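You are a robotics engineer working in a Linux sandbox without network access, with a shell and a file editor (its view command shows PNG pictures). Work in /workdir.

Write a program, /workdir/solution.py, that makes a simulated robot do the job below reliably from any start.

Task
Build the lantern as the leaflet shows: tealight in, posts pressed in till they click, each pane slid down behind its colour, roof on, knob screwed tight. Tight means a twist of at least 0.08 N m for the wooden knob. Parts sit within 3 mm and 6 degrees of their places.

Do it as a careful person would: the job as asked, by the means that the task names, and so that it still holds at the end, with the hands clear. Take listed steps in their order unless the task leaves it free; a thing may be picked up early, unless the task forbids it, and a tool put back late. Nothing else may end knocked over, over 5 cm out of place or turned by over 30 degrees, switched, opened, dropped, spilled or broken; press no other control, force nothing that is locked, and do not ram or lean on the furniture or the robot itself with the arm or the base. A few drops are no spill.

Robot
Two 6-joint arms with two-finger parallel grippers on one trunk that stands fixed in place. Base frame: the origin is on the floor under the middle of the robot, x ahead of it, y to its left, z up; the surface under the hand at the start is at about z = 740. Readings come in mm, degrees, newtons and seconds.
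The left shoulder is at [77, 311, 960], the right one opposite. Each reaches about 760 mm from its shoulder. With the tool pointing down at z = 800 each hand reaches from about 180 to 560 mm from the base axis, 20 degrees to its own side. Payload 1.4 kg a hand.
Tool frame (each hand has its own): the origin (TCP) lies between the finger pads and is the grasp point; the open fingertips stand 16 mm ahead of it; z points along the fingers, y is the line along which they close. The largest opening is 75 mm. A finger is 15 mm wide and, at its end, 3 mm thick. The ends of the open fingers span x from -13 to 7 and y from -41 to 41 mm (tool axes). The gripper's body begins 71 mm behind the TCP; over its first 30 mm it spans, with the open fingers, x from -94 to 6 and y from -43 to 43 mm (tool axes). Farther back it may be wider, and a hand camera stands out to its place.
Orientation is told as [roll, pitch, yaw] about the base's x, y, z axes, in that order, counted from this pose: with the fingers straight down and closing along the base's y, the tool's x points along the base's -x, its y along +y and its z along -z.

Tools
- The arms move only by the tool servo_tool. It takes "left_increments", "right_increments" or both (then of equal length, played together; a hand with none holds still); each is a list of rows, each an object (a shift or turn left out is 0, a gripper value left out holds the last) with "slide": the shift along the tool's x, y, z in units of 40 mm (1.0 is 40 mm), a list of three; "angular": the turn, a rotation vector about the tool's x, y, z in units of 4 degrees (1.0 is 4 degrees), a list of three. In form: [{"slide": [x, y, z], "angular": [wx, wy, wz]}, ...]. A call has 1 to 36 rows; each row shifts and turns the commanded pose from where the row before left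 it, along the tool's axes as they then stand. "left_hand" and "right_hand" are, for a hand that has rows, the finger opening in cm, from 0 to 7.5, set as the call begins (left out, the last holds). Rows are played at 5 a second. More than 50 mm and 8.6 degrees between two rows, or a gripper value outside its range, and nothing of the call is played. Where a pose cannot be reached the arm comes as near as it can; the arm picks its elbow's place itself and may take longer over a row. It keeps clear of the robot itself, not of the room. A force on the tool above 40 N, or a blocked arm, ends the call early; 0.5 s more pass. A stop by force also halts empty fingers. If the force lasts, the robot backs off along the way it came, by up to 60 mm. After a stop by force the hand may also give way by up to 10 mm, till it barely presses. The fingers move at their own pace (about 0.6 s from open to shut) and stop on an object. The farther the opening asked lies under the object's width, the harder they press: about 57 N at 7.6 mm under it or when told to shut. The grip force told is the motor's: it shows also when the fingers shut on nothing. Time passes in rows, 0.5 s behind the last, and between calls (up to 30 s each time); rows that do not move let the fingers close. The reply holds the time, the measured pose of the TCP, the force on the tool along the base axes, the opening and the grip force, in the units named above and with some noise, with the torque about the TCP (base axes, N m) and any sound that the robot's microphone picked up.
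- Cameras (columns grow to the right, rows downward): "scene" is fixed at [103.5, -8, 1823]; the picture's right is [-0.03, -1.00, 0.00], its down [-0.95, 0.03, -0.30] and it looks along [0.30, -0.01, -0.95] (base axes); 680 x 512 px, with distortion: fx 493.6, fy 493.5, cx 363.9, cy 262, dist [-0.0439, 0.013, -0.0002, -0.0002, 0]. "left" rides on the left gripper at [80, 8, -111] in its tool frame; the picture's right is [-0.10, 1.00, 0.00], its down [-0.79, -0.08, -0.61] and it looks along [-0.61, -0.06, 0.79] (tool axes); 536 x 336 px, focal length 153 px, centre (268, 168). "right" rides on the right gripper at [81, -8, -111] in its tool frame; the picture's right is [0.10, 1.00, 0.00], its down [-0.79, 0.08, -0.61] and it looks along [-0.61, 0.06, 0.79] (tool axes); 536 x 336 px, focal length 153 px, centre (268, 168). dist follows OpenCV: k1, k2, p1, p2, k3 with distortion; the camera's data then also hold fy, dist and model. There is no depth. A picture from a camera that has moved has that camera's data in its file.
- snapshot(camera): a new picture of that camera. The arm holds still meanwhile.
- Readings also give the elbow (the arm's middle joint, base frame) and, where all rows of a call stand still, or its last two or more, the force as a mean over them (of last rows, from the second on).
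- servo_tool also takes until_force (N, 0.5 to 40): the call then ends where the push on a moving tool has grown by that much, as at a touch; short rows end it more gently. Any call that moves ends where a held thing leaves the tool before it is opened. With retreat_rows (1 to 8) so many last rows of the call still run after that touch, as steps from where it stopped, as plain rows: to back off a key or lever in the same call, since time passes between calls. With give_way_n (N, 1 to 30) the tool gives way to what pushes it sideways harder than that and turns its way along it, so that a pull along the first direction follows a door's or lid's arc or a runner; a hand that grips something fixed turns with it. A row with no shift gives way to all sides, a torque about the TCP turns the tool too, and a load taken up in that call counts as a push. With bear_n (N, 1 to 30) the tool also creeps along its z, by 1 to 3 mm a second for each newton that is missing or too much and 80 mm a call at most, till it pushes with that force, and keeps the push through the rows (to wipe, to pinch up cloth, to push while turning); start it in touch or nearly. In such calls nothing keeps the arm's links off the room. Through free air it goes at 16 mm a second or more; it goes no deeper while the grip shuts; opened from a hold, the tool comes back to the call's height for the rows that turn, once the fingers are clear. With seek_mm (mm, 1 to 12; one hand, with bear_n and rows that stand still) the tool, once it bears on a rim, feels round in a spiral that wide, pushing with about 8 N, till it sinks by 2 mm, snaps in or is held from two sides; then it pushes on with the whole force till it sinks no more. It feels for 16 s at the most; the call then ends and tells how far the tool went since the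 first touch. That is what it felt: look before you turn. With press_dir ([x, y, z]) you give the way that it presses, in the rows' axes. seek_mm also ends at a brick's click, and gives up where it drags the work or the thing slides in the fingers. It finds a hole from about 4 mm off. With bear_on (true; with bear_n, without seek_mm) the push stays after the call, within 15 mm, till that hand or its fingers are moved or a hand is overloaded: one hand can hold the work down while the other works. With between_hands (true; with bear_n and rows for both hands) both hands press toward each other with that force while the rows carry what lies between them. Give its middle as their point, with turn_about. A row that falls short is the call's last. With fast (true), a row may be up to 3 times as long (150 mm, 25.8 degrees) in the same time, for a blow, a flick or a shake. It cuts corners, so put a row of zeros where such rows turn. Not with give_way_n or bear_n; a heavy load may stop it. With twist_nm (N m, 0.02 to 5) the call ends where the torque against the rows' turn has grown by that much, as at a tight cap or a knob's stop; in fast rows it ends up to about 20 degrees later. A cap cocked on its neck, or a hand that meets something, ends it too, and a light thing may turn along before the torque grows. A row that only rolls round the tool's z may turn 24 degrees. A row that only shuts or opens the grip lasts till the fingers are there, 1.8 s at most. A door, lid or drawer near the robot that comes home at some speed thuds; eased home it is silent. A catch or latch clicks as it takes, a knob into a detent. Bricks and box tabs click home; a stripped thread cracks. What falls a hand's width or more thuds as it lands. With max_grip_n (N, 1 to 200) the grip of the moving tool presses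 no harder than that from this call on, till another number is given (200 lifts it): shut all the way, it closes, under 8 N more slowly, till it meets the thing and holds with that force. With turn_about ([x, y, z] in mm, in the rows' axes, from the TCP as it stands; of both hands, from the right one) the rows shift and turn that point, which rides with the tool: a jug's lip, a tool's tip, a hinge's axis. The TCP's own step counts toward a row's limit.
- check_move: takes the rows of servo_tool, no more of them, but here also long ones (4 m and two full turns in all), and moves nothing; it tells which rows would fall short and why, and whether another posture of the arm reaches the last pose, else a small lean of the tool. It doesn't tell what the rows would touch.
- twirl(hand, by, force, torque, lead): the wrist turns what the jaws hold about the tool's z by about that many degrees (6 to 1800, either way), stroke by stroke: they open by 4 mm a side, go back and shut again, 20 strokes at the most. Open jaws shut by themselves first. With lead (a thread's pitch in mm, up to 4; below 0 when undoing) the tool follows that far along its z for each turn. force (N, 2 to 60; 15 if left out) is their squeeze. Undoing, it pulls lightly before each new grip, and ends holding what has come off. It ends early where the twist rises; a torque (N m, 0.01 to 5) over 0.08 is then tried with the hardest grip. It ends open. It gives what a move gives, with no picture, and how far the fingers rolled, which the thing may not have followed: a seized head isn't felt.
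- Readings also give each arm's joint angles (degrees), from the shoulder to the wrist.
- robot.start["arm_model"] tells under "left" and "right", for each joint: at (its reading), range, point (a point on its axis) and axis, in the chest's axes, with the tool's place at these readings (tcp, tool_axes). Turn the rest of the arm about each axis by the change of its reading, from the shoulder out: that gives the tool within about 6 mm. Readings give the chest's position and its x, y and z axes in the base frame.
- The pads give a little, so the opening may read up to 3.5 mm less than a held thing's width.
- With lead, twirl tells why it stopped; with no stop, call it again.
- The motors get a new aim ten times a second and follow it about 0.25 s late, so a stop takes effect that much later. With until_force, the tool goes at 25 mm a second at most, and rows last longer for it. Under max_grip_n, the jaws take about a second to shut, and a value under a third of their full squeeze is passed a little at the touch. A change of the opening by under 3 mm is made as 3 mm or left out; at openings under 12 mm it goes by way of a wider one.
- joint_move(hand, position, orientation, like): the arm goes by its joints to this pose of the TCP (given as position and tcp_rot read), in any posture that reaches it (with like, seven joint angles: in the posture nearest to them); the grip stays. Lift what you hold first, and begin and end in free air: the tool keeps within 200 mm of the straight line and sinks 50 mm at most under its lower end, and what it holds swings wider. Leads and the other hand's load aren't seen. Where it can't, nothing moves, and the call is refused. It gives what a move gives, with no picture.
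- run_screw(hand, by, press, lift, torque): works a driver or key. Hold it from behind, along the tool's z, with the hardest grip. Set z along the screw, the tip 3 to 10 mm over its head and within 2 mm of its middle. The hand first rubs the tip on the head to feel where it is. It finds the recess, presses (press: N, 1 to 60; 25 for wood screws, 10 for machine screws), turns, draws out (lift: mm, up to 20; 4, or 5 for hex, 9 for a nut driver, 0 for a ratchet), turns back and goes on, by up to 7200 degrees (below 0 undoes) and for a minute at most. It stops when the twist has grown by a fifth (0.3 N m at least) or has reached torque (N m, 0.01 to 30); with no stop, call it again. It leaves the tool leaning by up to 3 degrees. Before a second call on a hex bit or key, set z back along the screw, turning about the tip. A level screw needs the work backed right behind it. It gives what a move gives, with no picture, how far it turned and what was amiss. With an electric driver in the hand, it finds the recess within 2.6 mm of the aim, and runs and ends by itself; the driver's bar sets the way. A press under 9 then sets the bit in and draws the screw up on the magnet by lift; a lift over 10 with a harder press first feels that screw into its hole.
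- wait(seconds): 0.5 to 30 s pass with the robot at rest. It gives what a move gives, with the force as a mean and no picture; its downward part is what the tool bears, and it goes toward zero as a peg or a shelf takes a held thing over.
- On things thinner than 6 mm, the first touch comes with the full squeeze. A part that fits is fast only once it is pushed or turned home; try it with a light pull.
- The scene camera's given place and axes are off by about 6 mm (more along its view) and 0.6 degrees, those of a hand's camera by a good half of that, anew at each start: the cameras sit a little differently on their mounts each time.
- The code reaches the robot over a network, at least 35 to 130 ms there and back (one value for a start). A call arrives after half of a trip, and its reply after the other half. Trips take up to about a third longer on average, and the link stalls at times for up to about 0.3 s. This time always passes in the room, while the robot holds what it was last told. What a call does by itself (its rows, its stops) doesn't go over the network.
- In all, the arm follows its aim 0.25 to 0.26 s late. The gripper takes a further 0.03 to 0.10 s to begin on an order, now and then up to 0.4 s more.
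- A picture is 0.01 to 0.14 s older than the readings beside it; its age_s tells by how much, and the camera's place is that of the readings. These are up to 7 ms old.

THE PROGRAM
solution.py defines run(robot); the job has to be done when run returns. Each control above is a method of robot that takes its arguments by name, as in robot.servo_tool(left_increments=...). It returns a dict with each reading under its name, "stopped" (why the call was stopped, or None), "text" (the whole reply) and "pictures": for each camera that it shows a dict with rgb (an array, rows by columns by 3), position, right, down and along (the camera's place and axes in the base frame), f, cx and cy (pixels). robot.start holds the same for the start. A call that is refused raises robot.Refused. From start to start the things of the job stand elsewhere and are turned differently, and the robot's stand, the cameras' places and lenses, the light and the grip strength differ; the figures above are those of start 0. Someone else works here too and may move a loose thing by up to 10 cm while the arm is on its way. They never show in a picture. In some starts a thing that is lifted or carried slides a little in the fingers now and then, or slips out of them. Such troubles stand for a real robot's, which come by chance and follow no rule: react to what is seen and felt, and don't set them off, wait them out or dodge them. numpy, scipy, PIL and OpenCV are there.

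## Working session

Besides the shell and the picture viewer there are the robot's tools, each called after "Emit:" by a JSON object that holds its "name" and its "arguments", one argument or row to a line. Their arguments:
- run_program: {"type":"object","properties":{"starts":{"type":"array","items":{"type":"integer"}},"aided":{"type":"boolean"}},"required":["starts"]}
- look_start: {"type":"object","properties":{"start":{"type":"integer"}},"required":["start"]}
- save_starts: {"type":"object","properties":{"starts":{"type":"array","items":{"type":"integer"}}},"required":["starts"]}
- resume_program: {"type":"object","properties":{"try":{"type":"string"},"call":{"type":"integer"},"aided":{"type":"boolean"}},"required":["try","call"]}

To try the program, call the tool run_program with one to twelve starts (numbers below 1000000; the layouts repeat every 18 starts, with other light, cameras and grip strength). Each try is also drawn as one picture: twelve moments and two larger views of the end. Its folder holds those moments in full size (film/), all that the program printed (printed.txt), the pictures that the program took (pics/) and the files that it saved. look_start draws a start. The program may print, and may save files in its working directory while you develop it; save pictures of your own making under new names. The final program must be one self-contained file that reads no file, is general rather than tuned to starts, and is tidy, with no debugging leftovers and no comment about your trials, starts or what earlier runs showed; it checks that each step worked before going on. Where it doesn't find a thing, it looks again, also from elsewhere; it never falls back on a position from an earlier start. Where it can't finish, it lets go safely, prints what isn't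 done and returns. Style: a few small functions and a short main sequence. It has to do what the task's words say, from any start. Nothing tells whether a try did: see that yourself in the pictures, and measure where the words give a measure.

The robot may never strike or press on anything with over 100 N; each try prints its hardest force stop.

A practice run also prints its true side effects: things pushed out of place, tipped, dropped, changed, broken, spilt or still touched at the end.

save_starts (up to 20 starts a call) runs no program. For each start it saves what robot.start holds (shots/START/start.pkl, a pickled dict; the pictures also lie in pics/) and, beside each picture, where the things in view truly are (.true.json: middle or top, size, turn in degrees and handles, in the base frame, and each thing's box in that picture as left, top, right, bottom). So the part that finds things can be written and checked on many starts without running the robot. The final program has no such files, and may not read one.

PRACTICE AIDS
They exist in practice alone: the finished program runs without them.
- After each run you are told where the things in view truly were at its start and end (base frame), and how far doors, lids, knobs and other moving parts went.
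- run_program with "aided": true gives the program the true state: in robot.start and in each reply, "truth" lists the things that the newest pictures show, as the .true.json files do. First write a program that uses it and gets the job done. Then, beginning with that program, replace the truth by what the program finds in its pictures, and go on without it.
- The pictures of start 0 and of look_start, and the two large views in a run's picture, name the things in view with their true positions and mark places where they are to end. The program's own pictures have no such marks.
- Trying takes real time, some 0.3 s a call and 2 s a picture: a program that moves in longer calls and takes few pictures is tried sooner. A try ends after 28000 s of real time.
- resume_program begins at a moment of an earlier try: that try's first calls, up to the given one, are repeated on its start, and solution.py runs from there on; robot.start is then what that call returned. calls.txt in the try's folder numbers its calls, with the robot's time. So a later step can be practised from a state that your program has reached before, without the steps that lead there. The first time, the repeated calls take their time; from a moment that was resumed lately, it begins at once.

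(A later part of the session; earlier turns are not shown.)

```bash
cd /workdir/src; cat d_arm.py e_find.py
```

```text
# ------------------------------------------------------------------ the arms

DETOURS = [(0, 0, 40), (0, 0, 80), (-50, 0, 40), (-50, 0, 100), (0, 50, 50), (-110, 0, 50), (-40, -50, 50), (0, 0, 140)]


class Kinematics:
    JOINTS = [0, 1, 3, 4, 5, 6]

    def __init__(self, start, side):
        model, chest = start["arm_model"][side], np.array(start["chest position"])
        self.at, self.range, self.point, self.axis = (np.array(model[k], float)[self.JOINTS]
                                                      for k in ("at", "range", "point", "axis"))
        self.point, self.axis = self.point + chest, unit(self.axis)
        self.range[2, 0] = 20       # the arm never straightens its elbow more than this
        self.easy = self.range + [12, -12]
        self.home = pose(Rotation.from_matrix(np.array(model["tool_axes"]).T).as_matrix(), chest + model["tcp"])

    def forward(self, q):
        """The tool's pose, and how it shifts and turns along its own axes for a degree of each joint."""
        T, points, axes = np.eye(4), [], []
        for point, axis, R in zip(self.point, self.axis, rot(self.axis * (q - self.at)[:, None])):
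            points.append(apply(T, point))
            axes.append(T[:3, :3] @ axis)
            T = T @ pose(R, point - R @ point)
        T = T @ self.home
        shifts = np.radians(np.cross(axes, T[:3, 3] - np.array(points)))
        return T, np.hstack([shifts @ T[:3, :3], np.array(axes) @ T[:3, :3]]).T

    def solve(self, goal, q):
        """Joint angles for a pose and the degrees left to the nearest limit (below 0: out of reach)."""
        scale = np.array([1, 1, 1, 4, 4, 4.0])
        for _ in range(20):
            T, J = self.forward(q)
            error, J = gap(T, goal) * scale, J * scale[:, None]
            if norm(error) < 0.1:
                return q, min((q - self.range[:, 0]).min(), (self.range[:, 1] - q).min())
            step = np.linalg.solve(J.T @ J + 0.05 * np.eye(6), J.T @ error)
            q = np.clip(q + step * min(1, 30 / np.abs(step).max()), *self.range.T)
        return q, -norm(error)


class Drift:
    """Learns how the true tool pose differs from its reading: joint offsets, a misplaced kit and a smooth rest."""

    def __init__(self):
        self.seen = []

    @staticmethod
    def causes(T, J):
        R, kit = T[:3, :3], np.zeros((6, 6))
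        kit[:3, :3], kit[3:, 3:] = R.T, R.T
        kit[:3, 3:] = R.T @ np.radians(np.cross(np.eye(3), T[:3, 3])).T
        return np.hstack([J * [1, 1, 1.2, 2, 2, 3], kit * [12, 12, 5, .3, .3, 3], np.diag([1.5, 1.5, 1.5, .5, .5, .5])])

    @staticmethod
    def covariance(q1, causes1, q2, causes2):
        near = np.exp(-.5 * (norm(q1[:, None] - q2) / 30) ** 2)
        return causes1 @ causes2.T + np.kron(near, variances(1, 1, 1, .2, .2, .2))

    def add(self, q, causes, error, spread):
        self.seen = self.seen[:4] + self.seen[4:][-45:] + [(q, causes, error, spread)]
        q, causes, error, spread = zip(*self.seen)
        self.q, self.all_causes = np.array(q), np.vstack(causes)
        play = np.r_[np.full(len(q) - 1, 0.4), 0.15] ** 2
        noise = block_diag(*spread) + np.kron(np.diag(play), variances(1, 1, 1, .25, .25, .25))
        self.inverse = np.linalg.inv(self.covariance(self.q, self.all_causes, self.q, self.all_causes) + noise)
        self.weights = self.inverse @ np.concatenate(error)

    def predict(self, q, causes):
        own = self.covariance(q[None], causes, q[None], causes)
        if not self.seen:
            return np.zeros(6), own
        cross = self.covariance(q[None], causes, self.q, self.all_causes)
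        return cross @ self.weights, own - cross @ self.inverse @ cross.T


class Arm:
    """One arm and its camera. Poses given to it are true poses in the kit's frame."""

    def __init__(self, robot, side, bench):
        self.robot, self.side, self.bench = robot, side, bench
        self.sign = 1 if side == "left" else -1
        self.kin, self.drift = Kinematics(robot.start, side), Drift()
        self.clicked = False
        self.note(robot.start)
        self.command, self.opening, self.gains = self.reading, 75, []
        self.mount = self.given_mount = inv(self.reading) @ View(robot.start["pictures"][side]).read

    def note(self, reply):
        turn = Rotation.from_euler("xyz", reply[self.side + "_tcp_rot"], degrees=True).as_matrix()
        self.reading = pose(turn @ DOWN, reply[self.side + "_position"])
        self.q = np.array(reply[self.side + "_joint angles"])[Kinematics.JOINTS]
        self.width, self.reply = reply[self.side + "_grip_width"], reply
        self.clicked |= "snap" in reply.get("text", "")

    def estimate(self, reading, q):
        """The reading in the kit's frame, what may set the tool off it, and by how much (mean and covariance)."""
        T = inv(self.bench.frame) @ reading
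        causes = Drift.causes(T, self.kin.forward(q)[1])
        return (T, causes) + self.drift.predict(q, causes)

    def truly(self, reading, q):
        T, _, error, _ = self.estimate(reading, q)
        return T @ nudge(error)

    @property
    def T(self):
        return self.truly(self.reading, self.q)

    @property
    def lag(self):
        """How far the tool stays above its aim: friction, and whatever it bears on."""
        return self.reading[2, 3] - self.command[2, 3]

    @property
    def other(self):
        return self.bench.right if self is self.bench.left else self.bench.left

    @property
    def load(self):
        return next((part for part in self.bench.parts if part.carrier is self), None)

    def aim(self, goal):
        """The reading at which the tool truly is at the goal, its joint angles and their margin."""
        reading, q = self.bench.frame @ goal, self.kin.at
        for _ in range(3):
            q, margin = self.kin.solve(reading, q)
            if margin < -60:
                break
            reading = self.bench.frame @ goal @ inv(nudge(self.estimate(reading, q)[2]))
        return reading, q, margin

    def room(self, T, opening, but=None, load=None):
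        """How far the hand at pose T, and its load, stay from everything else."""
        own = [(hand_shape(round(opening), self.sign), T)] + ([(load.shape, T @ load.local)] if load else [])
        things = [(SURROUNDINGS, np.eye(4)), (TRUNK, inv(self.bench.frame))]
        things += [(p.shape, p.T) for p in self.bench.known() if p not in (but, load)]
        other = hand_shape(round(self.other.width), -self.sign), self.other.T
        return min(min(clearance(*mine, *other) - 25, *[clearance(*mine, *thing) for thing in things]) for mine in own)

    def effort(self, goals, opening, but=None, slack=0):
        """How awkward these poses are, from want of room or of reach; infinite where they cannot be had."""
        room = margin = 30
        for goal in goals:
            room = min(room, self.room(goal, opening, but) + slack)
            margin = min(margin, self.aim(goal)[2] + slack) if room > -1 else 0
            if margin < 2:
                return np.inf
        return 6 * np.exp(-room / 2.5) + 15 / margin

    def play(self, waypoints, step=30.0, turn=7.0, rest=0, **options):
        """Run the commanded pose through the waypoints (readings) in straight pieces."""
        path = [self.command]
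        for goal in waypoints:
            start, d = path[-1], gap(path[-1], goal)
            n = int(np.ceil(max(norm(d[:3]) / step, norm(d[3:]) / turn, 1e-3)))
            path += [start @ nudge(d * (k + 1) / n) for k in range(n)]
        path += [path[-1]] * rest
        options[self.side + "_hand"] = self.opening / 10
        for k in range(0, len(path) - 1, 36):
            part = path[k:k + 37]
            rows = [{"slide": (d[:3] / 40).tolist(), "angular": (d[3:] / 4).tolist()} for d in map(gap, part, part[1:])]
            try:
                reply = self.robot.servo_tool(**{self.side + "_increments": rows}, **options)
            except self.robot.Refused as refusal:
                raise Trouble(f"a move of the {self.side} arm was refused ({refusal})") from None
            self.note(reply)
            self.other.note(reply)
            short = "out of reach" in reply["text"]
            self.command = self.reading if short or reply["stopped"] else part[-1]
            if short or reply["stopped"] and "twist_nm" not in options:
                raise Trouble(f"the {self.side} arm " + ("cannot reach its aim" if short else "met something"))

    def line(self, *goals, **options):
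        self.play([self.aim(goal)[0] for goal in goals], **options)

    def swing(self, q):
        """Go by the joints, so that every pose on the way is within reach."""
        steps = np.linspace(self.q, q, int(np.abs(q - self.q).max() / 6) + 2)[1:]
        self.play([self.kin.forward(s)[0] for s in steps], step=45, turn=8.4)

    def scout(self, stops):
        """Along a way through these joint angles: the stretch, the pose and the share of the wanted room that it lacks."""
        stretch, steps = zip(*[(k + 1, q) for k, (a, b) in enumerate(zip(stops, stops[1:]))
                               for q in np.linspace(a, b, int(np.abs(b - a).max() / 3) + 2)])
        path = np.array([self.truly(self.kin.forward(q)[0], q) for q in steps])
        room = np.array([self.room(T, max(self.opening, self.width), load=self.load) for T in path])
        wanted = np.minimum(*[room[k] - 2 + 0.2 * norm(path[:, :3, 3] - path[k, :3, 3]) for k in (0, -1)]).clip(max=20)
        return stops, stretch, path, ((wanted - room) / wanted.clip(5)).clip(0)

    def travel(self, goal):
        """Go to the goal directly or, where things stand in the way, over and round them."""
        _, end, margin = self.aim(goal)
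        stops, stretch, path, lack = self.scout([self.q, end])
        for _ in range(3):
            ways, k = [(stops, stretch, path, lack)], lack.argmax()
            for x, y, z in DETOURS:
                if ways[-1][-1].max() > 0.1:
                    via = np.clip(self.aim(shift(x, y * self.sign, z) @ path[k])[1], *self.kin.easy.T)
                    ways.append(self.scout(stops[:stretch[k]] + [via] + stops[stretch[k]:]))
            stops, stretch, path, lack = min(ways, key=lambda way: norm(way[-1].clip(0.1) - 0.1))
        if margin < 0 or lack.max() > 0.6:
            raise Trouble(f"the {self.side} arm finds no free way")
        for q in stops[1:]:
            self.swing(q)

    def settle(self, goal, within=0.7):
        """Trim the command until friction no longer keeps the tool off the goal."""
        for _ in range(3):
            error = gap(self.T, goal)
            if norm(error[:3]) > within or norm(error[3:]) > within:
                self.play([self.command @ nudge(0.7 * error)])

    def ease(self):
        """Stop pushing."""
        if norm(gap(self.command, self.reading)) > 0.1:
            self.play([self.reading], step=5)

    def fingers(self, opening, **options):
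        self.opening = opening
        self.play([], rest=5, **options)

    def snapshot(self):
        view = View(self.robot.snapshot(camera=self.side)["pictures"][self.side], np.median(self.gains or [1], axis=0))
        self.reading = view.read @ inv(self.given_mount)
        return view

    def find_fingers(self, views):
        """The camera sits a little off its given place: measure by how much from the fingers' outline."""
        fingers, given = Shape(*finger_pieces(self.width, "body", sections=FINGER[:5]), step=2), inv(self.given_mount)
        tries = grid(*[np.arange(-8, 8.1, 1.6)] * 2, np.arange(-18, 18.1, 3), [0], [0], [0])
        x = tries[sum(search(view, fingers, given, nudge(tries) @ given, self) for view in views).argmax(), :3]
        x, _, found = fit(lambda x: [(view, fingers, shift(*x) @ given, self) for view in views], variances(3, 3, 6), x)
        self.mount = self.given_mount @ shift(*-x)
        return found > 0.25

    def furnish(self, view, camera):
        """Give a picture its camera's pose, and tell it what may hide things in it."""
        view.T, hands = camera, {self: inv(self.mount), self.other: inv(camera) @ self.other.T}
        view.blockers = [(arm, hand_shape(round(arm.width)), T) for arm, T in hands.items()]
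        view.blockers += [(p, p.shape, hands[p.carrier] @ p.local if p.carrier in hands else inv(camera) @ p.T)
                          for p in self.bench.known()]

    def locate(self, view):
        """Find where the camera and the lantern's base stand from the kit's edges, and learn from it."""
        T, causes, error, spread = self.estimate(self.reading, self.q)
        board, base, x = self.bench.board, self.bench.base, np.zeros(9)
        prior = block_diag(4 * spread + variances(1, 1, 1, .3, .3, .3), base.spread)

        def camera(x):
            return T @ nudge(error + x[:6]) @ self.mount

        def base_pose(x):
            return base.T @ shift(x[6], x[7]) @ spin(x[8])

        def terms(x):
            return [(view, BOARD, inv(camera(x)), board), (view, base.shape, inv(camera(x)) @ base_pose(x), base)]

        self.furnish(view, camera(x))
        if np.trace(spread[3:, 3:]) > 1:
            turns = nudge(grid([0], [0], [0], *[np.arange(-7, 7.1)] * 2, np.arange(-6, 6.1, 2)))
            best = turns[sum(search(view, shape, P, turns @ P, owner) for _, shape, P, owner in terms(x)).argmax()]
            x[:6] = gap(T, camera(x) @ inv(best) @ inv(self.mount)) - error
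            x = fit(terms, prior, x, (7, 6, 5, 4))[0]
            self.furnish(view, camera(x))
        x, spread, view.found = fit(terms, prior, x)
        if view.found > 0.35:
            self.drift.add(self.q, causes, error + x[:6], spread[:6, :6])
            base.local, base.spread = base_pose(x), spread[6:, 6:] + variances(.3, .3, .2)
        self.furnish(view, self.T @ self.mount)
        return view

    def balance(self, view):
        """The board's wood tells this camera's colour cast and brightness."""
        wood = apply(inv(view.T), grid(np.arange(-90, 91, 15), np.arange(-390, 391, 15), [BOARD_TOP]))
        wood = view.pixels(wood[view.shows(wood)])
        if len(wood) > 60 and view.found > 0.35:
            gain = COLOURS["wood"][:3] / np.median(view.sample(view.rgb, wood), 0)
            self.gains.append(gain * np.median(self.gains or [1], axis=0))

    def look(self):
        view = self.locate(self.snapshot())
        self.balance(view)
        return view


class Part:
    """A thing that rides with its carrier (the base or a hand) or stands by itself; its pose is None till it is found."""

    def __init__(self, name, shape, T=None, kind=None, home=None):
        self.name, self.shape, self.kind, self.home = name, shape, kind, home
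        self.carrier, self.local, self.spread = None, T, variances(1, 1, 1, 1, 1, 1)
        self.source = self.grip = None      # where and how it was last taken

    @property
    def T(self):
        return self.carrier.T @ self.local if self.carrier else self.local

    @property
    def is_pane(self):
        return self.kind.colour in PANE_COLOURS

    def put(self, T, carrier=None):
        self.carrier, self.local = carrier, inv(carrier.T) @ T if carrier else T


class Bench:
    """The two arms and what is known of the kit."""

    def __init__(self, robot):
        self.frame, self.parts = np.eye(4), []
        self.board, self.base = Part("board", BOARD, np.eye(4)), None
        self.left, self.right = Arm(robot, "left", self), Arm(robot, "right", self)

    def known(self):
        return [part for part in [self.board, self.base] + self.parts if part.local is not None]


# ------------------------------------------------------------------ finding things

SURE = 0.4      # a thing is there when this share of its outline shows
DRAWS = np.random.default_rng(0).normal(size=(2000, 6)) * np.linspace(0, 2, 2000)[:, None]


def base_in(view, height):
    """The base's frame and its bar colours, from four patches at this height round a square of the right size."""
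    spots = []
    for colour in PANE_COLOURS:
        _, _, stats, middles = cv2.connectedComponentsWithStats((view.like(COLOURS[colour]) > 0.3).astype(np.uint8))
        middles = middles[1:][stats[1:, cv2.CC_STAT_AREA] >= 8][:20]
        rays = np.c_[(middles - view.centre) / view.f, np.ones(len(middles))] @ view.T[:3, :3].T
        spots.append(view.T[:3, 3] + rays * (height - view.T[2, 3]) / np.minimum(rays[:, 2:], -1e-3))
    if min(map(len, spots)) == 0:
        return None
    picks = grid(*[range(len(s)) for s in spots]).astype(int)
    points = np.stack([s[picks[:, k]] for k, s in enumerate(spots)], 1)
    spokes = (points - points.mean(1, keepdims=True)) @ [1, 1j, 0]
    yaw = np.angle((spokes ** 4).sum(1)) / 4
    side = np.round((np.angle(spokes) - yaw[:, None]) / (np.pi / 2)).astype(int) % 4
    error = np.abs(spokes - BAR * np.exp(1j * (yaw[:, None] + side * np.pi / 2))).max(1)
    error[(np.sort(side) != np.arange(4)).any(1)] = np.inf
    k = error.argmin()
    if error[k] > 14:
        return None
    return shift(*points[k].mean(0)) @ spin(np.degrees(yaw[k])), [PANE_COLOURS[i] for i in np.argsort(side[k])]


def match(views, part, T, spread, frame=None):
    """The pose near T in which the part fits the pictures best: (share of its outline found, pose, covariance).

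    Shifts and turns count along the axes of the frame, by default level ones through the part's middle.
    """
    frame = shift(*apply(T, part.shape.middle)) if frame is None else frame
    tries = DRAWS @ np.linalg.cholesky(spread).T

    def moved(x):
        return frame @ nudge(x) @ inv(frame) @ T

    def terms(x):
        return [(view, part.shape, inv(view.T) @ moved(x), part) for view in views]

    score = sum(search(view, part.shape, P, inv(view.T) @ moved(tries), part) for view, _, P, _ in terms(tries[0]))
    near, best = (fit(terms, spread, tries[k], doubt=0.012) for k in (0, score.argmax()))
    x, spread, found = best if best[2] > near[2] + 0.05 else near
    return found, moved(x), spread


def recheck(views, part, T, narrow, wide, frame=None):
    """Like match, but stay close to T unless the pictures clearly show the part elsewhere."""
    kept, moved = (match(views, part, T, spread, frame) for spread in (narrow, wide))
    return moved if moved[0] > kept[0] + 0.1 else kept


def follow_base(view, base):
    """The base is loose as well: go by its bars where they show it clearly better than its last place does."""
    seen = base_in(view, 0)
    if seen and 6 < norm(gap(base.T, seen[0])) < 130:
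        old, new = (match([view], base, T, variances(3, 3, .1, .1, .1, 3)) for T in (base.T, seen[0]))
        if new[0] > max(old[0] + 0.2, SURE):
            base.local, base.spread = new[1], variances(2, 2, 2)


def resting(part, attitude, place):
    """The part's pose when it lies in this attitude with its middle over the place."""
    x, y, _ = place - apply(attitude, part.shape.middle)
    return shift(x, y, ground(place) - apply(attitude, part.shape.rim)[:, 2].min()) @ attitude


def spot(view, part, likely, least):
    """Search a whole picture for a loose part: patches of its colour first, then its outline in every attitude."""
    xs, ys, size = np.arange(-220, 141, 5), np.arange(-600, 601, 5), np.median(part.shape.size)
    places = grid(xs, ys, [0])
    places[:, 2] = ground(places) + 12
    points = apply(inv(view.T), places)
    beyond = points * (1 + 10 / (view.T[2, 3] - places[:, 2:]))     # where the same rays all but meet the ground
    like = view.sample(view.like(COLOURS[part.kind.colour]), view.pixels(points))
    like *= view.shows(beyond, part) & (norm(points) < 400)
    narrow, wide = (cv2.GaussianBlur(like.reshape(len(xs), -1), (0, 0), size / k).ravel() for k in (20, 6))
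    patches, guesses = narrow - wide, []
    offsets = nudge(grid(*[np.linspace(-1, 1, 13) * (10 + size / 6)] * 2, *[[0]] * 4))
    for _ in range(5):
        place = places[patches.argmax()]
        patches[norm(places - place) < size] = -1
        for attitude in part.kind.rests:
            tries = offsets @ resting(part, attitude, place)
            score = search(view, part.shape, inv(view.T) @ tries[len(tries) // 2], inv(view.T) @ tries, part)
            guesses.append((score.max(), tries[score.argmax()]))
    others = [(shape, view.T @ P) for owner, shape, P in view.blockers if owner is not part]
    guesses.sort(key=lambda guess: -guess[0])
    guesses = [T for _, T in guesses if all(clearance(part.shape, shift(z=9) @ T, *other) > -2 for other in others)]
    spread = variances(4, 4, 2, part.kind.tilt, part.kind.tilt, 6)
    matches = [match([view], part, T, spread) for T in likely + guesses[:6]]
    found, T, spread = max(matches, key=lambda m: m[0], default=(0, None, None))
    if found > least:
        part.put(T)
        part.spread = spread
    return found > least


def edge_on(camera, part):
    """A pane that is seen from its edge tells next to nothing of where it is."""
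    return part.is_pane and abs(unit(apply(inv(part.T), camera[:3, 3]) - part.shape.middle)[0]) < 0.24


def confirm(view, part):
    """May a part still be about where it was? If so, take over what the picture adds."""
    if edge_on(view.T, part):
        return True
    spread = part.spread + variances(1, 1, .7, .5, .5, .5)
    found, T, spread = recheck([view], part, part.T, spread, spread + variances(4, 4, .7, 2, 2, 3))
    if found > SURE:
        part.put(T, part.carrier)
        part.spread = spread
    return found > SURE


def look_at(arm, part, point, distance, yaw):
    """Take a picture that shows the point clear of the fingers, from about this distance and direction."""
    choices = []
    for turn, lean in grid(np.arange(-90, 91, 30), (10, 25, 40, 55)):
        camera = tool(turn, lean) @ arm.mount
        goal = tool(turn, lean, point - apply(camera, unit(np.array([0, -0.3, 1])) * distance))
        flat = part.local is not None and edge_on(goal @ arm.mount, part)
        choices.append((arm.effort([goal], arm.width) + abs(turn - yaw) / 60 + lean / 30 + 9 * flat, goal))
    effort, goal = min(choices, key=lambda choice: choice[0])
    if effort == np.inf:
        raise Trouble(f"the {arm.side} camera cannot get there")
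    arm.travel(goal)
    return arm.look()


def find(arm, part):
    """Look for a part from one place after another, and then once more from close by."""
    likely = [T for T in (part.T, part.source) if T is not None]
    places = [apply(T, part.shape.middle) for T in likely]
    places += [np.array([x, y * arm.sign, BOARD_TOP]) for x, y in ((10, 340), (0, 440), (-20, 220), (-100, 330), (0, 40))]
    for k, place in enumerate(places * 2):
        part.put(None)
        yaw, least = (0, SURE + 0.1) if k < len(places) else (-45 * arm.sign, SURE)
        with suppress(Trouble):
            if spot(look_at(arm, part, place, 270, yaw), part, likely, SURE):
                close = look_at(arm, part, apply(part.T, part.shape.middle), 140 + part.shape.size.max() / 2, yaw)
                if spot(close, part, [part.T], least):
                    return
    part.put(None)
    raise Trouble(f"the {part.name} is nowhere to be seen")


def survey(bench):
    """Find the base, get to know the hands' cameras and see which pane stands in which rack."""
    arms, views = (bench.right, bench.left), {}
    for k, (yaw, x, y) in enumerate(((-30, 380, 220), (-10, 400, 130), (-40, 340, 150), (0, 330, 200), (-20, 430, 170))):
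        for arm in arms:
            arm.swing(arm.aim(tool(yaw * arm.sign, 25, (x, y * arm.sign, 950)))[1])
            views.setdefault(arm, [View(arm.robot.start["pictures"][arm.side])]).append(arm.snapshot())
        seen = [base for arm in arms for view in views[arm][1:] if (base := base_in(view, TABLE_HEIGHT - TABLE_TOP))]
        if k > 0 and seen and all([arm.find_fingers(views[arm]) for arm in arms]):
            break
    if not seen:
        raise Trouble("the lantern's base is nowhere to be seen")
    bench.frame, sides = seen[-1]
    bench.base = Part("base", base_shape(sides), np.eye(4))
    bench.base.spread = variances(1, 1, 1)

    corners = [(1, -1), (1, 1), (-1, -1), (-1, 1)]
    posts = [Part("post", POST.shape, shift(x, y, -8), POST, shift(i * SOCKET, j * SOCKET, -1))
             for (x, y), (i, j) in zip(POST_RACK, corners)]
    slots = [shift(x, y, BOARD_TOP) @ pitch(2.7) for x, y in PANE_RACK]
    panes = [Part(colour + " pane", PANES[colour].shape, slot, PANES[colour], spin(90 * k) @ shift(SOCKET))
             for k, (colour, slot) in enumerate(zip(sides, slots))]
    bench.parts = [Part("tealight", TEALIGHT.shape, None, TEALIGHT, shift(z=-5)), *posts, *panes,
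                   Part("roof", ROOF.shape, None, ROOF, shift(z=94)), Part("knob", KNOB.shape, None, KNOB, shift(z=141))]

    for arm in arms[::-1]:
        views = []
        for yaw, lean, x, y, z in ((-25, 10, -100, 150, 220), (-50, 35, -40, 140, 170), (10, 30, -70, 200, 190)):
            arm.swing(arm.aim(tool(yaw * arm.sign, lean, (x, y * arm.sign, z)))[1])
            views.append(arm.look())
        if not arm.drift.seen:
            raise Trouble("the board cannot be made out")
    scores = [[sum(search(view, pane.shape, inv(view.T) @ owner.T, inv(view.T) @ owner.T[None], owner)[0] for view in views)
               for owner in panes] for pane in panes]
    for pane, k in zip(panes, linear_sum_assignment(scores, maximize=True)[1]):
        pane.put(slots[k])
```

```bash
cd /workdir/src; cat f_job.py
```

```text
# ------------------------------------------------------------------ handling

TOUCH = 5.5         # the arm's lag when a part rests on something with a few newtons
PRESS = 30          # and at the hardest push on a post
STROKE = 100        # degrees that the knob is turned between two grips
IN_PADS = np.array([1, 0, 1, 0, 1, 0])      # flat pads leave a part free to slide in x and z and to swivel about y


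def stance(part, T):
    """The pose in which the fingers take a part: a pane leans loosely in its rack and is handier tipped to the robot."""
    racked = part.is_pane and T[2, 2] > 0.99 and T[2, 3] < BOARD_TOP / 2
    return shift(*T[:3, 3]) @ pitch(-1) @ spin(np.degrees(np.arctan2(T[1, 0], T[0, 0]))) if racked else T


def taking(part):
    """The tool's poses that it takes to pick the part up, as a function of the one for the grip."""
    return lambda G: [G, shift(z=part.kind.lift) @ G]


def placing(part, target):
    """The tool's poses that it takes to put the part at the target, as a function of the last one."""
    strokes = [target @ spin(-STROKE) @ inv(target)] if part.kind is KNOB and target[2, 3] > 100 else []
    return lambda G: [move @ G for move in [shift(z=max(part.kind.entry + 20, part.kind.lift)), np.eye(4)] + strokes]


def best_turn(arm, part, T, grip, goals):
    """Of the part's like-looking turns about its axis at pose T, the handiest for this grip: (effort, turned pose)."""
    choices = [T @ turn for turn in turned(part.kind.symmetry, 360)]
    efforts = [arm.effort(goals(P @ grip), part.kind.opening, part) if (P @ grip)[2, 2] < 0.1 else np.inf for P in choices]
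    return min(efforts), choices[int(np.argmin(efforts))]


def plan(arm, part, source, target):
    """The handiest way to take a part from one pose to another: (effort, grip, the two poses as turned for it)."""
    best = (np.inf, None, None, None)
    for rank, grip in enumerate(part.kind.grips):
        take, taken = best_turn(arm, part, stance(part, source), grip, taking(part))
        taken = source @ inv(stance(part, source)) @ taken
        if take + rank / 3 < best[0]:
            place, placed = best_turn(arm, part, target, grip, placing(part, target))
            best = min(best, (take + place + rank / 3, grip, taken, placed), key=lambda way: way[0])
        if best[0] - rank / 3 < 4.5:
            break
    return best


def observe(arm, from_front=False):
    """Hold this hand clear of the lantern, where its camera sees the other hand's work from another side."""
    yaw, x, y = (-78, -215, 80) if from_front else (-65, -70, 190)
    goal, arm.opening = tool(yaw * arm.sign, 56, (x, y * arm.sign, 200)), 0
    if norm(gap(arm.T, goal)) > 20:
        arm.travel(goal)


def check_hold(arm, part):
    if abs(arm.width - part.kind.width) > max(1.5, part.kind.width / 7):
        part.put(part.T)
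        raise Trouble(f"the {part.name} is not in the fingers")


def watch(arm, part):
    """See how a part sits in the fingers now; over the lantern, with both cameras."""
    views = [eye.look() for eye in ([arm, arm.other] if norm(part.T[:2, 3]) < 100 else [arm])]
    check_hold(arm, part)
    for view in views:
        follow_base(view, arm.bench.base)
    if part.kind is TEALIGHT:       # its wax hardly shows against the yellow bar
        side = arm.bench.base.T @ next(p.home for p in arm.bench.parts if p.kind is PANES["yellow"])
        for view in views:
            view.mask(apply(side, box([BAR - SOCKET, 0, 0], [26, 68, 1])))
    if all(edge_on(view.T, part) for view in views):
        return
    T = arm.T @ nudge(gap(np.eye(4), part.local @ part.grip) * IN_PADS) @ inv(part.grip)
    swivel = 12 if len(views) > 1 else 3    # the hand's own camera can hardly tell it
    found, T, _ = recheck(views, part, T, variances(1, .3, 1, .3, 1, .3), variances(8, .3, 8, .3, swivel, .3), arm.T)
    if found > SURE:
        part.put(T, arm)


def grasp(arm, part, grip):
    """Close in on a part, making sure on the way that it is still there, and grip it."""
    arm.opening, part.source, part.grip = part.kind.opening, stance(part, part.T), grip
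    arm.travel(shift(z=part.kind.lift) @ part.source @ grip)
    for back in (part.kind.lift - 18, 0, None):
        if not confirm(arm.look(), part) or norm(gap(part.source, part.T)[:3]) > 18:
            raise Trouble(f"the {part.name} is not where it was")
        goal = stance(part, part.T) @ grip
        if back is not None:
            arm.line(shift(z=back) @ goal, step=12)
    arm.settle(goal)
    arm.fingers(0, max_grip_n=part.kind.squeeze)
    part.carrier, part.local = arm, inv(grip @ nudge(gap(goal, arm.T) * IN_PADS))
    check_hold(arm, part)


def pick(arm, part, grip):
    grasp(arm, part, grip)
    arm.line(shift(z=part.kind.lift) @ arm.T, step=8)
    watch(arm, part)


def sink(arm, part, target, limit):
    """Lower a held part on to the target until it clicks, skids off or the arm lags by the limit. Did it get there?"""
    for _ in range(40):
        error = gap(arm.T, target @ inv(part.local))
        x, y, z = arm.T[:3, :3] @ error[:3]
        skids = arm.lag > TOUCH and norm(part.T[:2, 3] - target[:2, 3]) > 12
        if arm.clicked or arm.lag > limit or skids or z > 8:
            break
        step = min(-z - 4, 25) if 8 < -z < part.kind.entry - 8 else 3.5
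        sideways, most = (arm.command - arm.reading)[:2, 3], 6 + max(arm.lag, 0) / 2
        x, y = np.clip(sideways + 0.7 * np.array([x, y]), -most, most) - sideways
        arm.play([shift(x, y, -step) @ arm.command @ nudge(error * [0, 0, 0, .7, .7, .7])], step=max(step / 4, 1.8))
    return -z < min(part.kind.entry / 2, 3 + part.kind.entry / 50) and not skids


def lower(arm, part, place):
    """Set a held part lightly into its place (a function, as the base may give way), feeling round for it if need be."""
    def above(height):
        return shift(z=part.kind.entry + height) @ offset @ place() @ inv(part.local)

    offset, arm.clicked = np.eye(4), False
    arm.travel(above(max(20, 36 - part.kind.entry)))
    for k in range(8):
        watch(arm, part)
        offset = spin(137.5 * k) @ shift(1.2 * k ** 0.5) @ spin(-137.5 * k)
        if arm.effort([above(7), above(-part.kind.entry)], arm.width, part, slack=3) == np.inf:
            raise Trouble(f"the {part.name} sits askew in the fingers")
        arm.line(above(7), step=6)
        free = arm.lag
        watch(arm, part)
        arm.settle(above(6))
        entered = sink(arm, part, offset @ place(), TOUCH + max(free / 2, -0.5))
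        arm.bench.base.spread += variances(1, 1, 1)
        if entered:
            return offset @ place()
        arm.line(shift(z=max(above(10)[2, 3] - arm.T[2, 3], 8)) @ arm.T, step=6)
    raise Trouble(f"the {part.name} does not go into its place")


def let_go(arm):
    """Stop pushing, open the fingers and lift them clear."""
    arm.ease()
    if part := arm.load:
        arm.fingers(part.kind.opening)
        part.put(part.T)
    arm.line(shift(z=part.kind.lift if part else KNOB.lift) @ arm.T, step=12)


def free_places(arm, part):
    """The poses in which the part could lie on a free stretch of the board, spot by spot."""
    others = [p for p in arm.bench.known() if p is not part]
    for x, y in ((-55, 200), (-55, 330), (-30, 120)):
        poses = [resting(part, attitude, np.array([x, y * arm.sign, 0])) for attitude in part.kind.rests[::2]]
        yield [T for T in poses if all(clearance(part.shape, shift(z=15) @ T, p.shape, p.T) > 12 for p in others)]


def put_back(arm, part):
    """Get rid of a held part without dropping it: where it came from, or else on the board."""
    arm.line(shift(z=max(0, min(part.kind.entry + 10, 120 - part.T[2, 3]))) @ arm.T, step=8)
    for poses in [[part.source], *free_places(arm, part)]:
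        ways = [best_turn(arm, part, T, inv(part.local), placing(part, T)) for T in poses]
        effort, placed = min(ways, key=lambda way: way[0], default=(np.inf, None))
        if effort < np.inf and arm.load:
            with suppress(Trouble):
                lower(arm, part, lambda: placed)
                break
    else:
        if arm.load:
            sink(arm, part, shift(z=TABLE_TOP - part.T[2, 3]) @ part.T, TOUCH)
    let_go(arm)


def shunt(arm, part):
    """No one grip takes the part home: lay it down on the board in a handier attitude."""
    home = arm.bench.base.T @ part.home
    for poses in free_places(arm, part):
        ways = [way for T in poses if (way := plan(arm, part, part.T, T))[0] < np.inf]
        efforts = [way[0] + plan(arm, part, way[3], home)[0] for way in ways]
        if min(efforts, default=np.inf) < np.inf:
            _, grip, taken, placed = ways[np.argmin(efforts)]
            part.put(taken)
            pick(arm, part, grip)
            lower(arm, part, lambda: placed)
            let_go(arm)
            return find(arm, part)
    raise Trouble(f"no grip takes the {part.name} to its place")


def screw(arm, knob):
    """Turn the knob clockwise stroke by stroke, following it down, until the twist stops two strokes running."""
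    base, stops, grip = arm.bench.base, 0, inv(knob.local)
    yaw, top = gap(base.T, knob.T)[5], min(knob.T[2, 3] + 2, 147.5)

    def about_stud(height, turn):
        return base.T @ shift(z=height) @ spin(yaw + turn) @ grip

    for k in range(36):
        height = max(top - STROKE / 360 * 1.2 * k, 141.5)
        arm.line(*[about_stud(height - 2.5, -a) for a in np.linspace(0, STROKE, 15)[1:]], twist_nm=0.15)
        stops = stops + 1 if arm.reply["stopped"] else 0
        knob.put(base.T @ shift(z=height), base)
        if stops:
            arm.ease()
        arm.fingers(40)
        base.spread += variances(.5, .5, .5)
        if stops >= 2 or k % 3 == 0:
            arm.look()
        if stops >= 2:
            return
        turn = gap(about_stud(0, 0) @ inv(grip), arm.T @ inv(grip))[5]
        if k == 0:
            grip = tool(0, 45, (-3, 0, 19))
        arm.line(*[about_stud(height + 1, a) for a in np.linspace(turn, 0, 14)[1:]], turn=8.5)
        if k % 3 == 0:
            arm.look()
        arm.settle(about_stud(height + 1, 0), 0.9)
        arm.fingers(0, max_grip_n=KNOB.squeeze)
        if abs(arm.width - KNOB.width) > 3:
            raise Trouble("the knob is not on its stud")
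    raise Trouble("the knob does not get tight")


def fills(view, pane, T):
    """Does the pane's colour fill its face at this pose and end at its top? Between the posts its edges are hidden."""
    def colour(low, high):
        face = apply(inv(view.T) @ T, grid([0], np.arange(-30, 31, 5), np.arange(low, high, 3)))
        face = view.pixels(face[view.shows(face, pane)])
        return np.median(view.sample(view.like(COLOURS[pane.kind.colour]), face)) if len(face) > 15 else 0

    return colour(8, 95) > max(0.25, 2 * colour(104, 116))


def at_home(arm, part):
    """Do the cameras show the part in its place? For a post, the click has told already."""
    views, base = [arm.look(), arm.other.look()], arm.bench.base
    T = home = base.T @ part.home
    done = part.kind is POST or part.is_pane and any(fills(view, part, home) for view in views)
    if not done:
        turn = 0.5 if part.kind is KNOB else 4      # the stud keeps the knob upright
        found, T, _ = match(views, part, home, variances(3, 3, 3, turn, turn, turn))
        off = gap(home @ shift(*part.shape.middle), T @ shift(*part.shape.middle))
        off = np.array([norm(off[:2]) / 3.5, off[2] / 1.6, norm(off[3:5]) / 2.5, off[5] / 5])
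        done = found > SURE and np.abs(off).max() < (2 if part.is_pane else 1)
    part.put(home if done else T, base if done else None)
    return done


def install(arm, part):
    """One go at a part: take it, seat it, let go and check it."""
    base = arm.bench.base
    _, grip, taken, placed = plan(arm, part, part.T, base.T @ part.home)
    if grip is None:
        return shunt(arm, part)
    home = inv(base.T) @ placed @ shift(z=7 * (part.kind is KNOB))
    observe(arm.other, from_front=abs((placed @ grip)[0, 1]) > 0.9 and part.kind is not KNOB)
    if part.kind is KNOB and norm(part.T[:3, 3] - placed[:3, 3]) < 9:       # on its thread already: never lift it
        part.put(shift(z=part.T[2, 3] - placed[2, 3]) @ placed)
        grasp(arm, part, grip)
    else:
        part.put(taken)
        pick(arm, part, grip)
        target = lower(arm, part, lambda: base.T @ home)
    if part.kind is POST:
        sink(arm, part, target, PRESS)
        arm.ease()
        if not arm.clicked:
            raise Trouble("the post does not click")
    if part.kind is KNOB:
        screw(arm, part)
    let_go(arm)
    if not at_home(arm, part):
        raise Trouble(f"the {part.name} does not sit in its place")


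def insist(arm, part):
    """Keep at a part until it is in its place."""
    lost = part.local is None
    for _ in range(6):
        try:
            if part.carrier is arm:
                arm.fingers(0)
                check_hold(arm, part)
                put_back(arm, part)
            if lost:
                find(arm, part)
            install(arm, part)
            if part.carrier is arm.bench.base:
                return
            lost = False
        except Trouble as trouble:
            print(f"{trouble}; trying again")
            lost = True
            if part.carrier is not arm:
                let_go(arm)
    raise Trouble(f"the {part.name} could not be fitted")


def build(bench):
    """The leaflet's steps in their order; of the panes, the handiest goes first."""
    left, right = bench.left, bench.right
    tealight, *others, roof, knob = bench.parts
    for arm, parts in ((right, [tealight]), (left, others[:4]), (right, others[4:]), (left, [roof, knob])):
        parts = [part for part in parts if part.carrier is not bench.base]
        while parts:
            observe(arm.other)
            if parts[0].is_pane:
                parts.sort(key=lambda pane: plan(arm, pane, pane.T, bench.base.T @ pane.home)[0])
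            insist(arm, parts.pop(0))


def withdraw(bench):
    """Lay down whatever is still held and take both hands clear."""
    for arm in (bench.left, bench.right):
        with suppress(Trouble):
            if arm.load:
                put_back(arm, arm.load)
            observe(arm)


def run(robot):
    bench = Bench(robot)
    try:
        survey(bench)
        build(bench)
        print("The lantern is built.")
    except Trouble as trouble:
        missing = [part.name for part in bench.parts if part.carrier is not bench.base] or ["everything"]
        print(f"Stopped, as {trouble}. Not fitted: {', '.join(missing)}.")
    if bench.parts:
        withdraw(bench)
```

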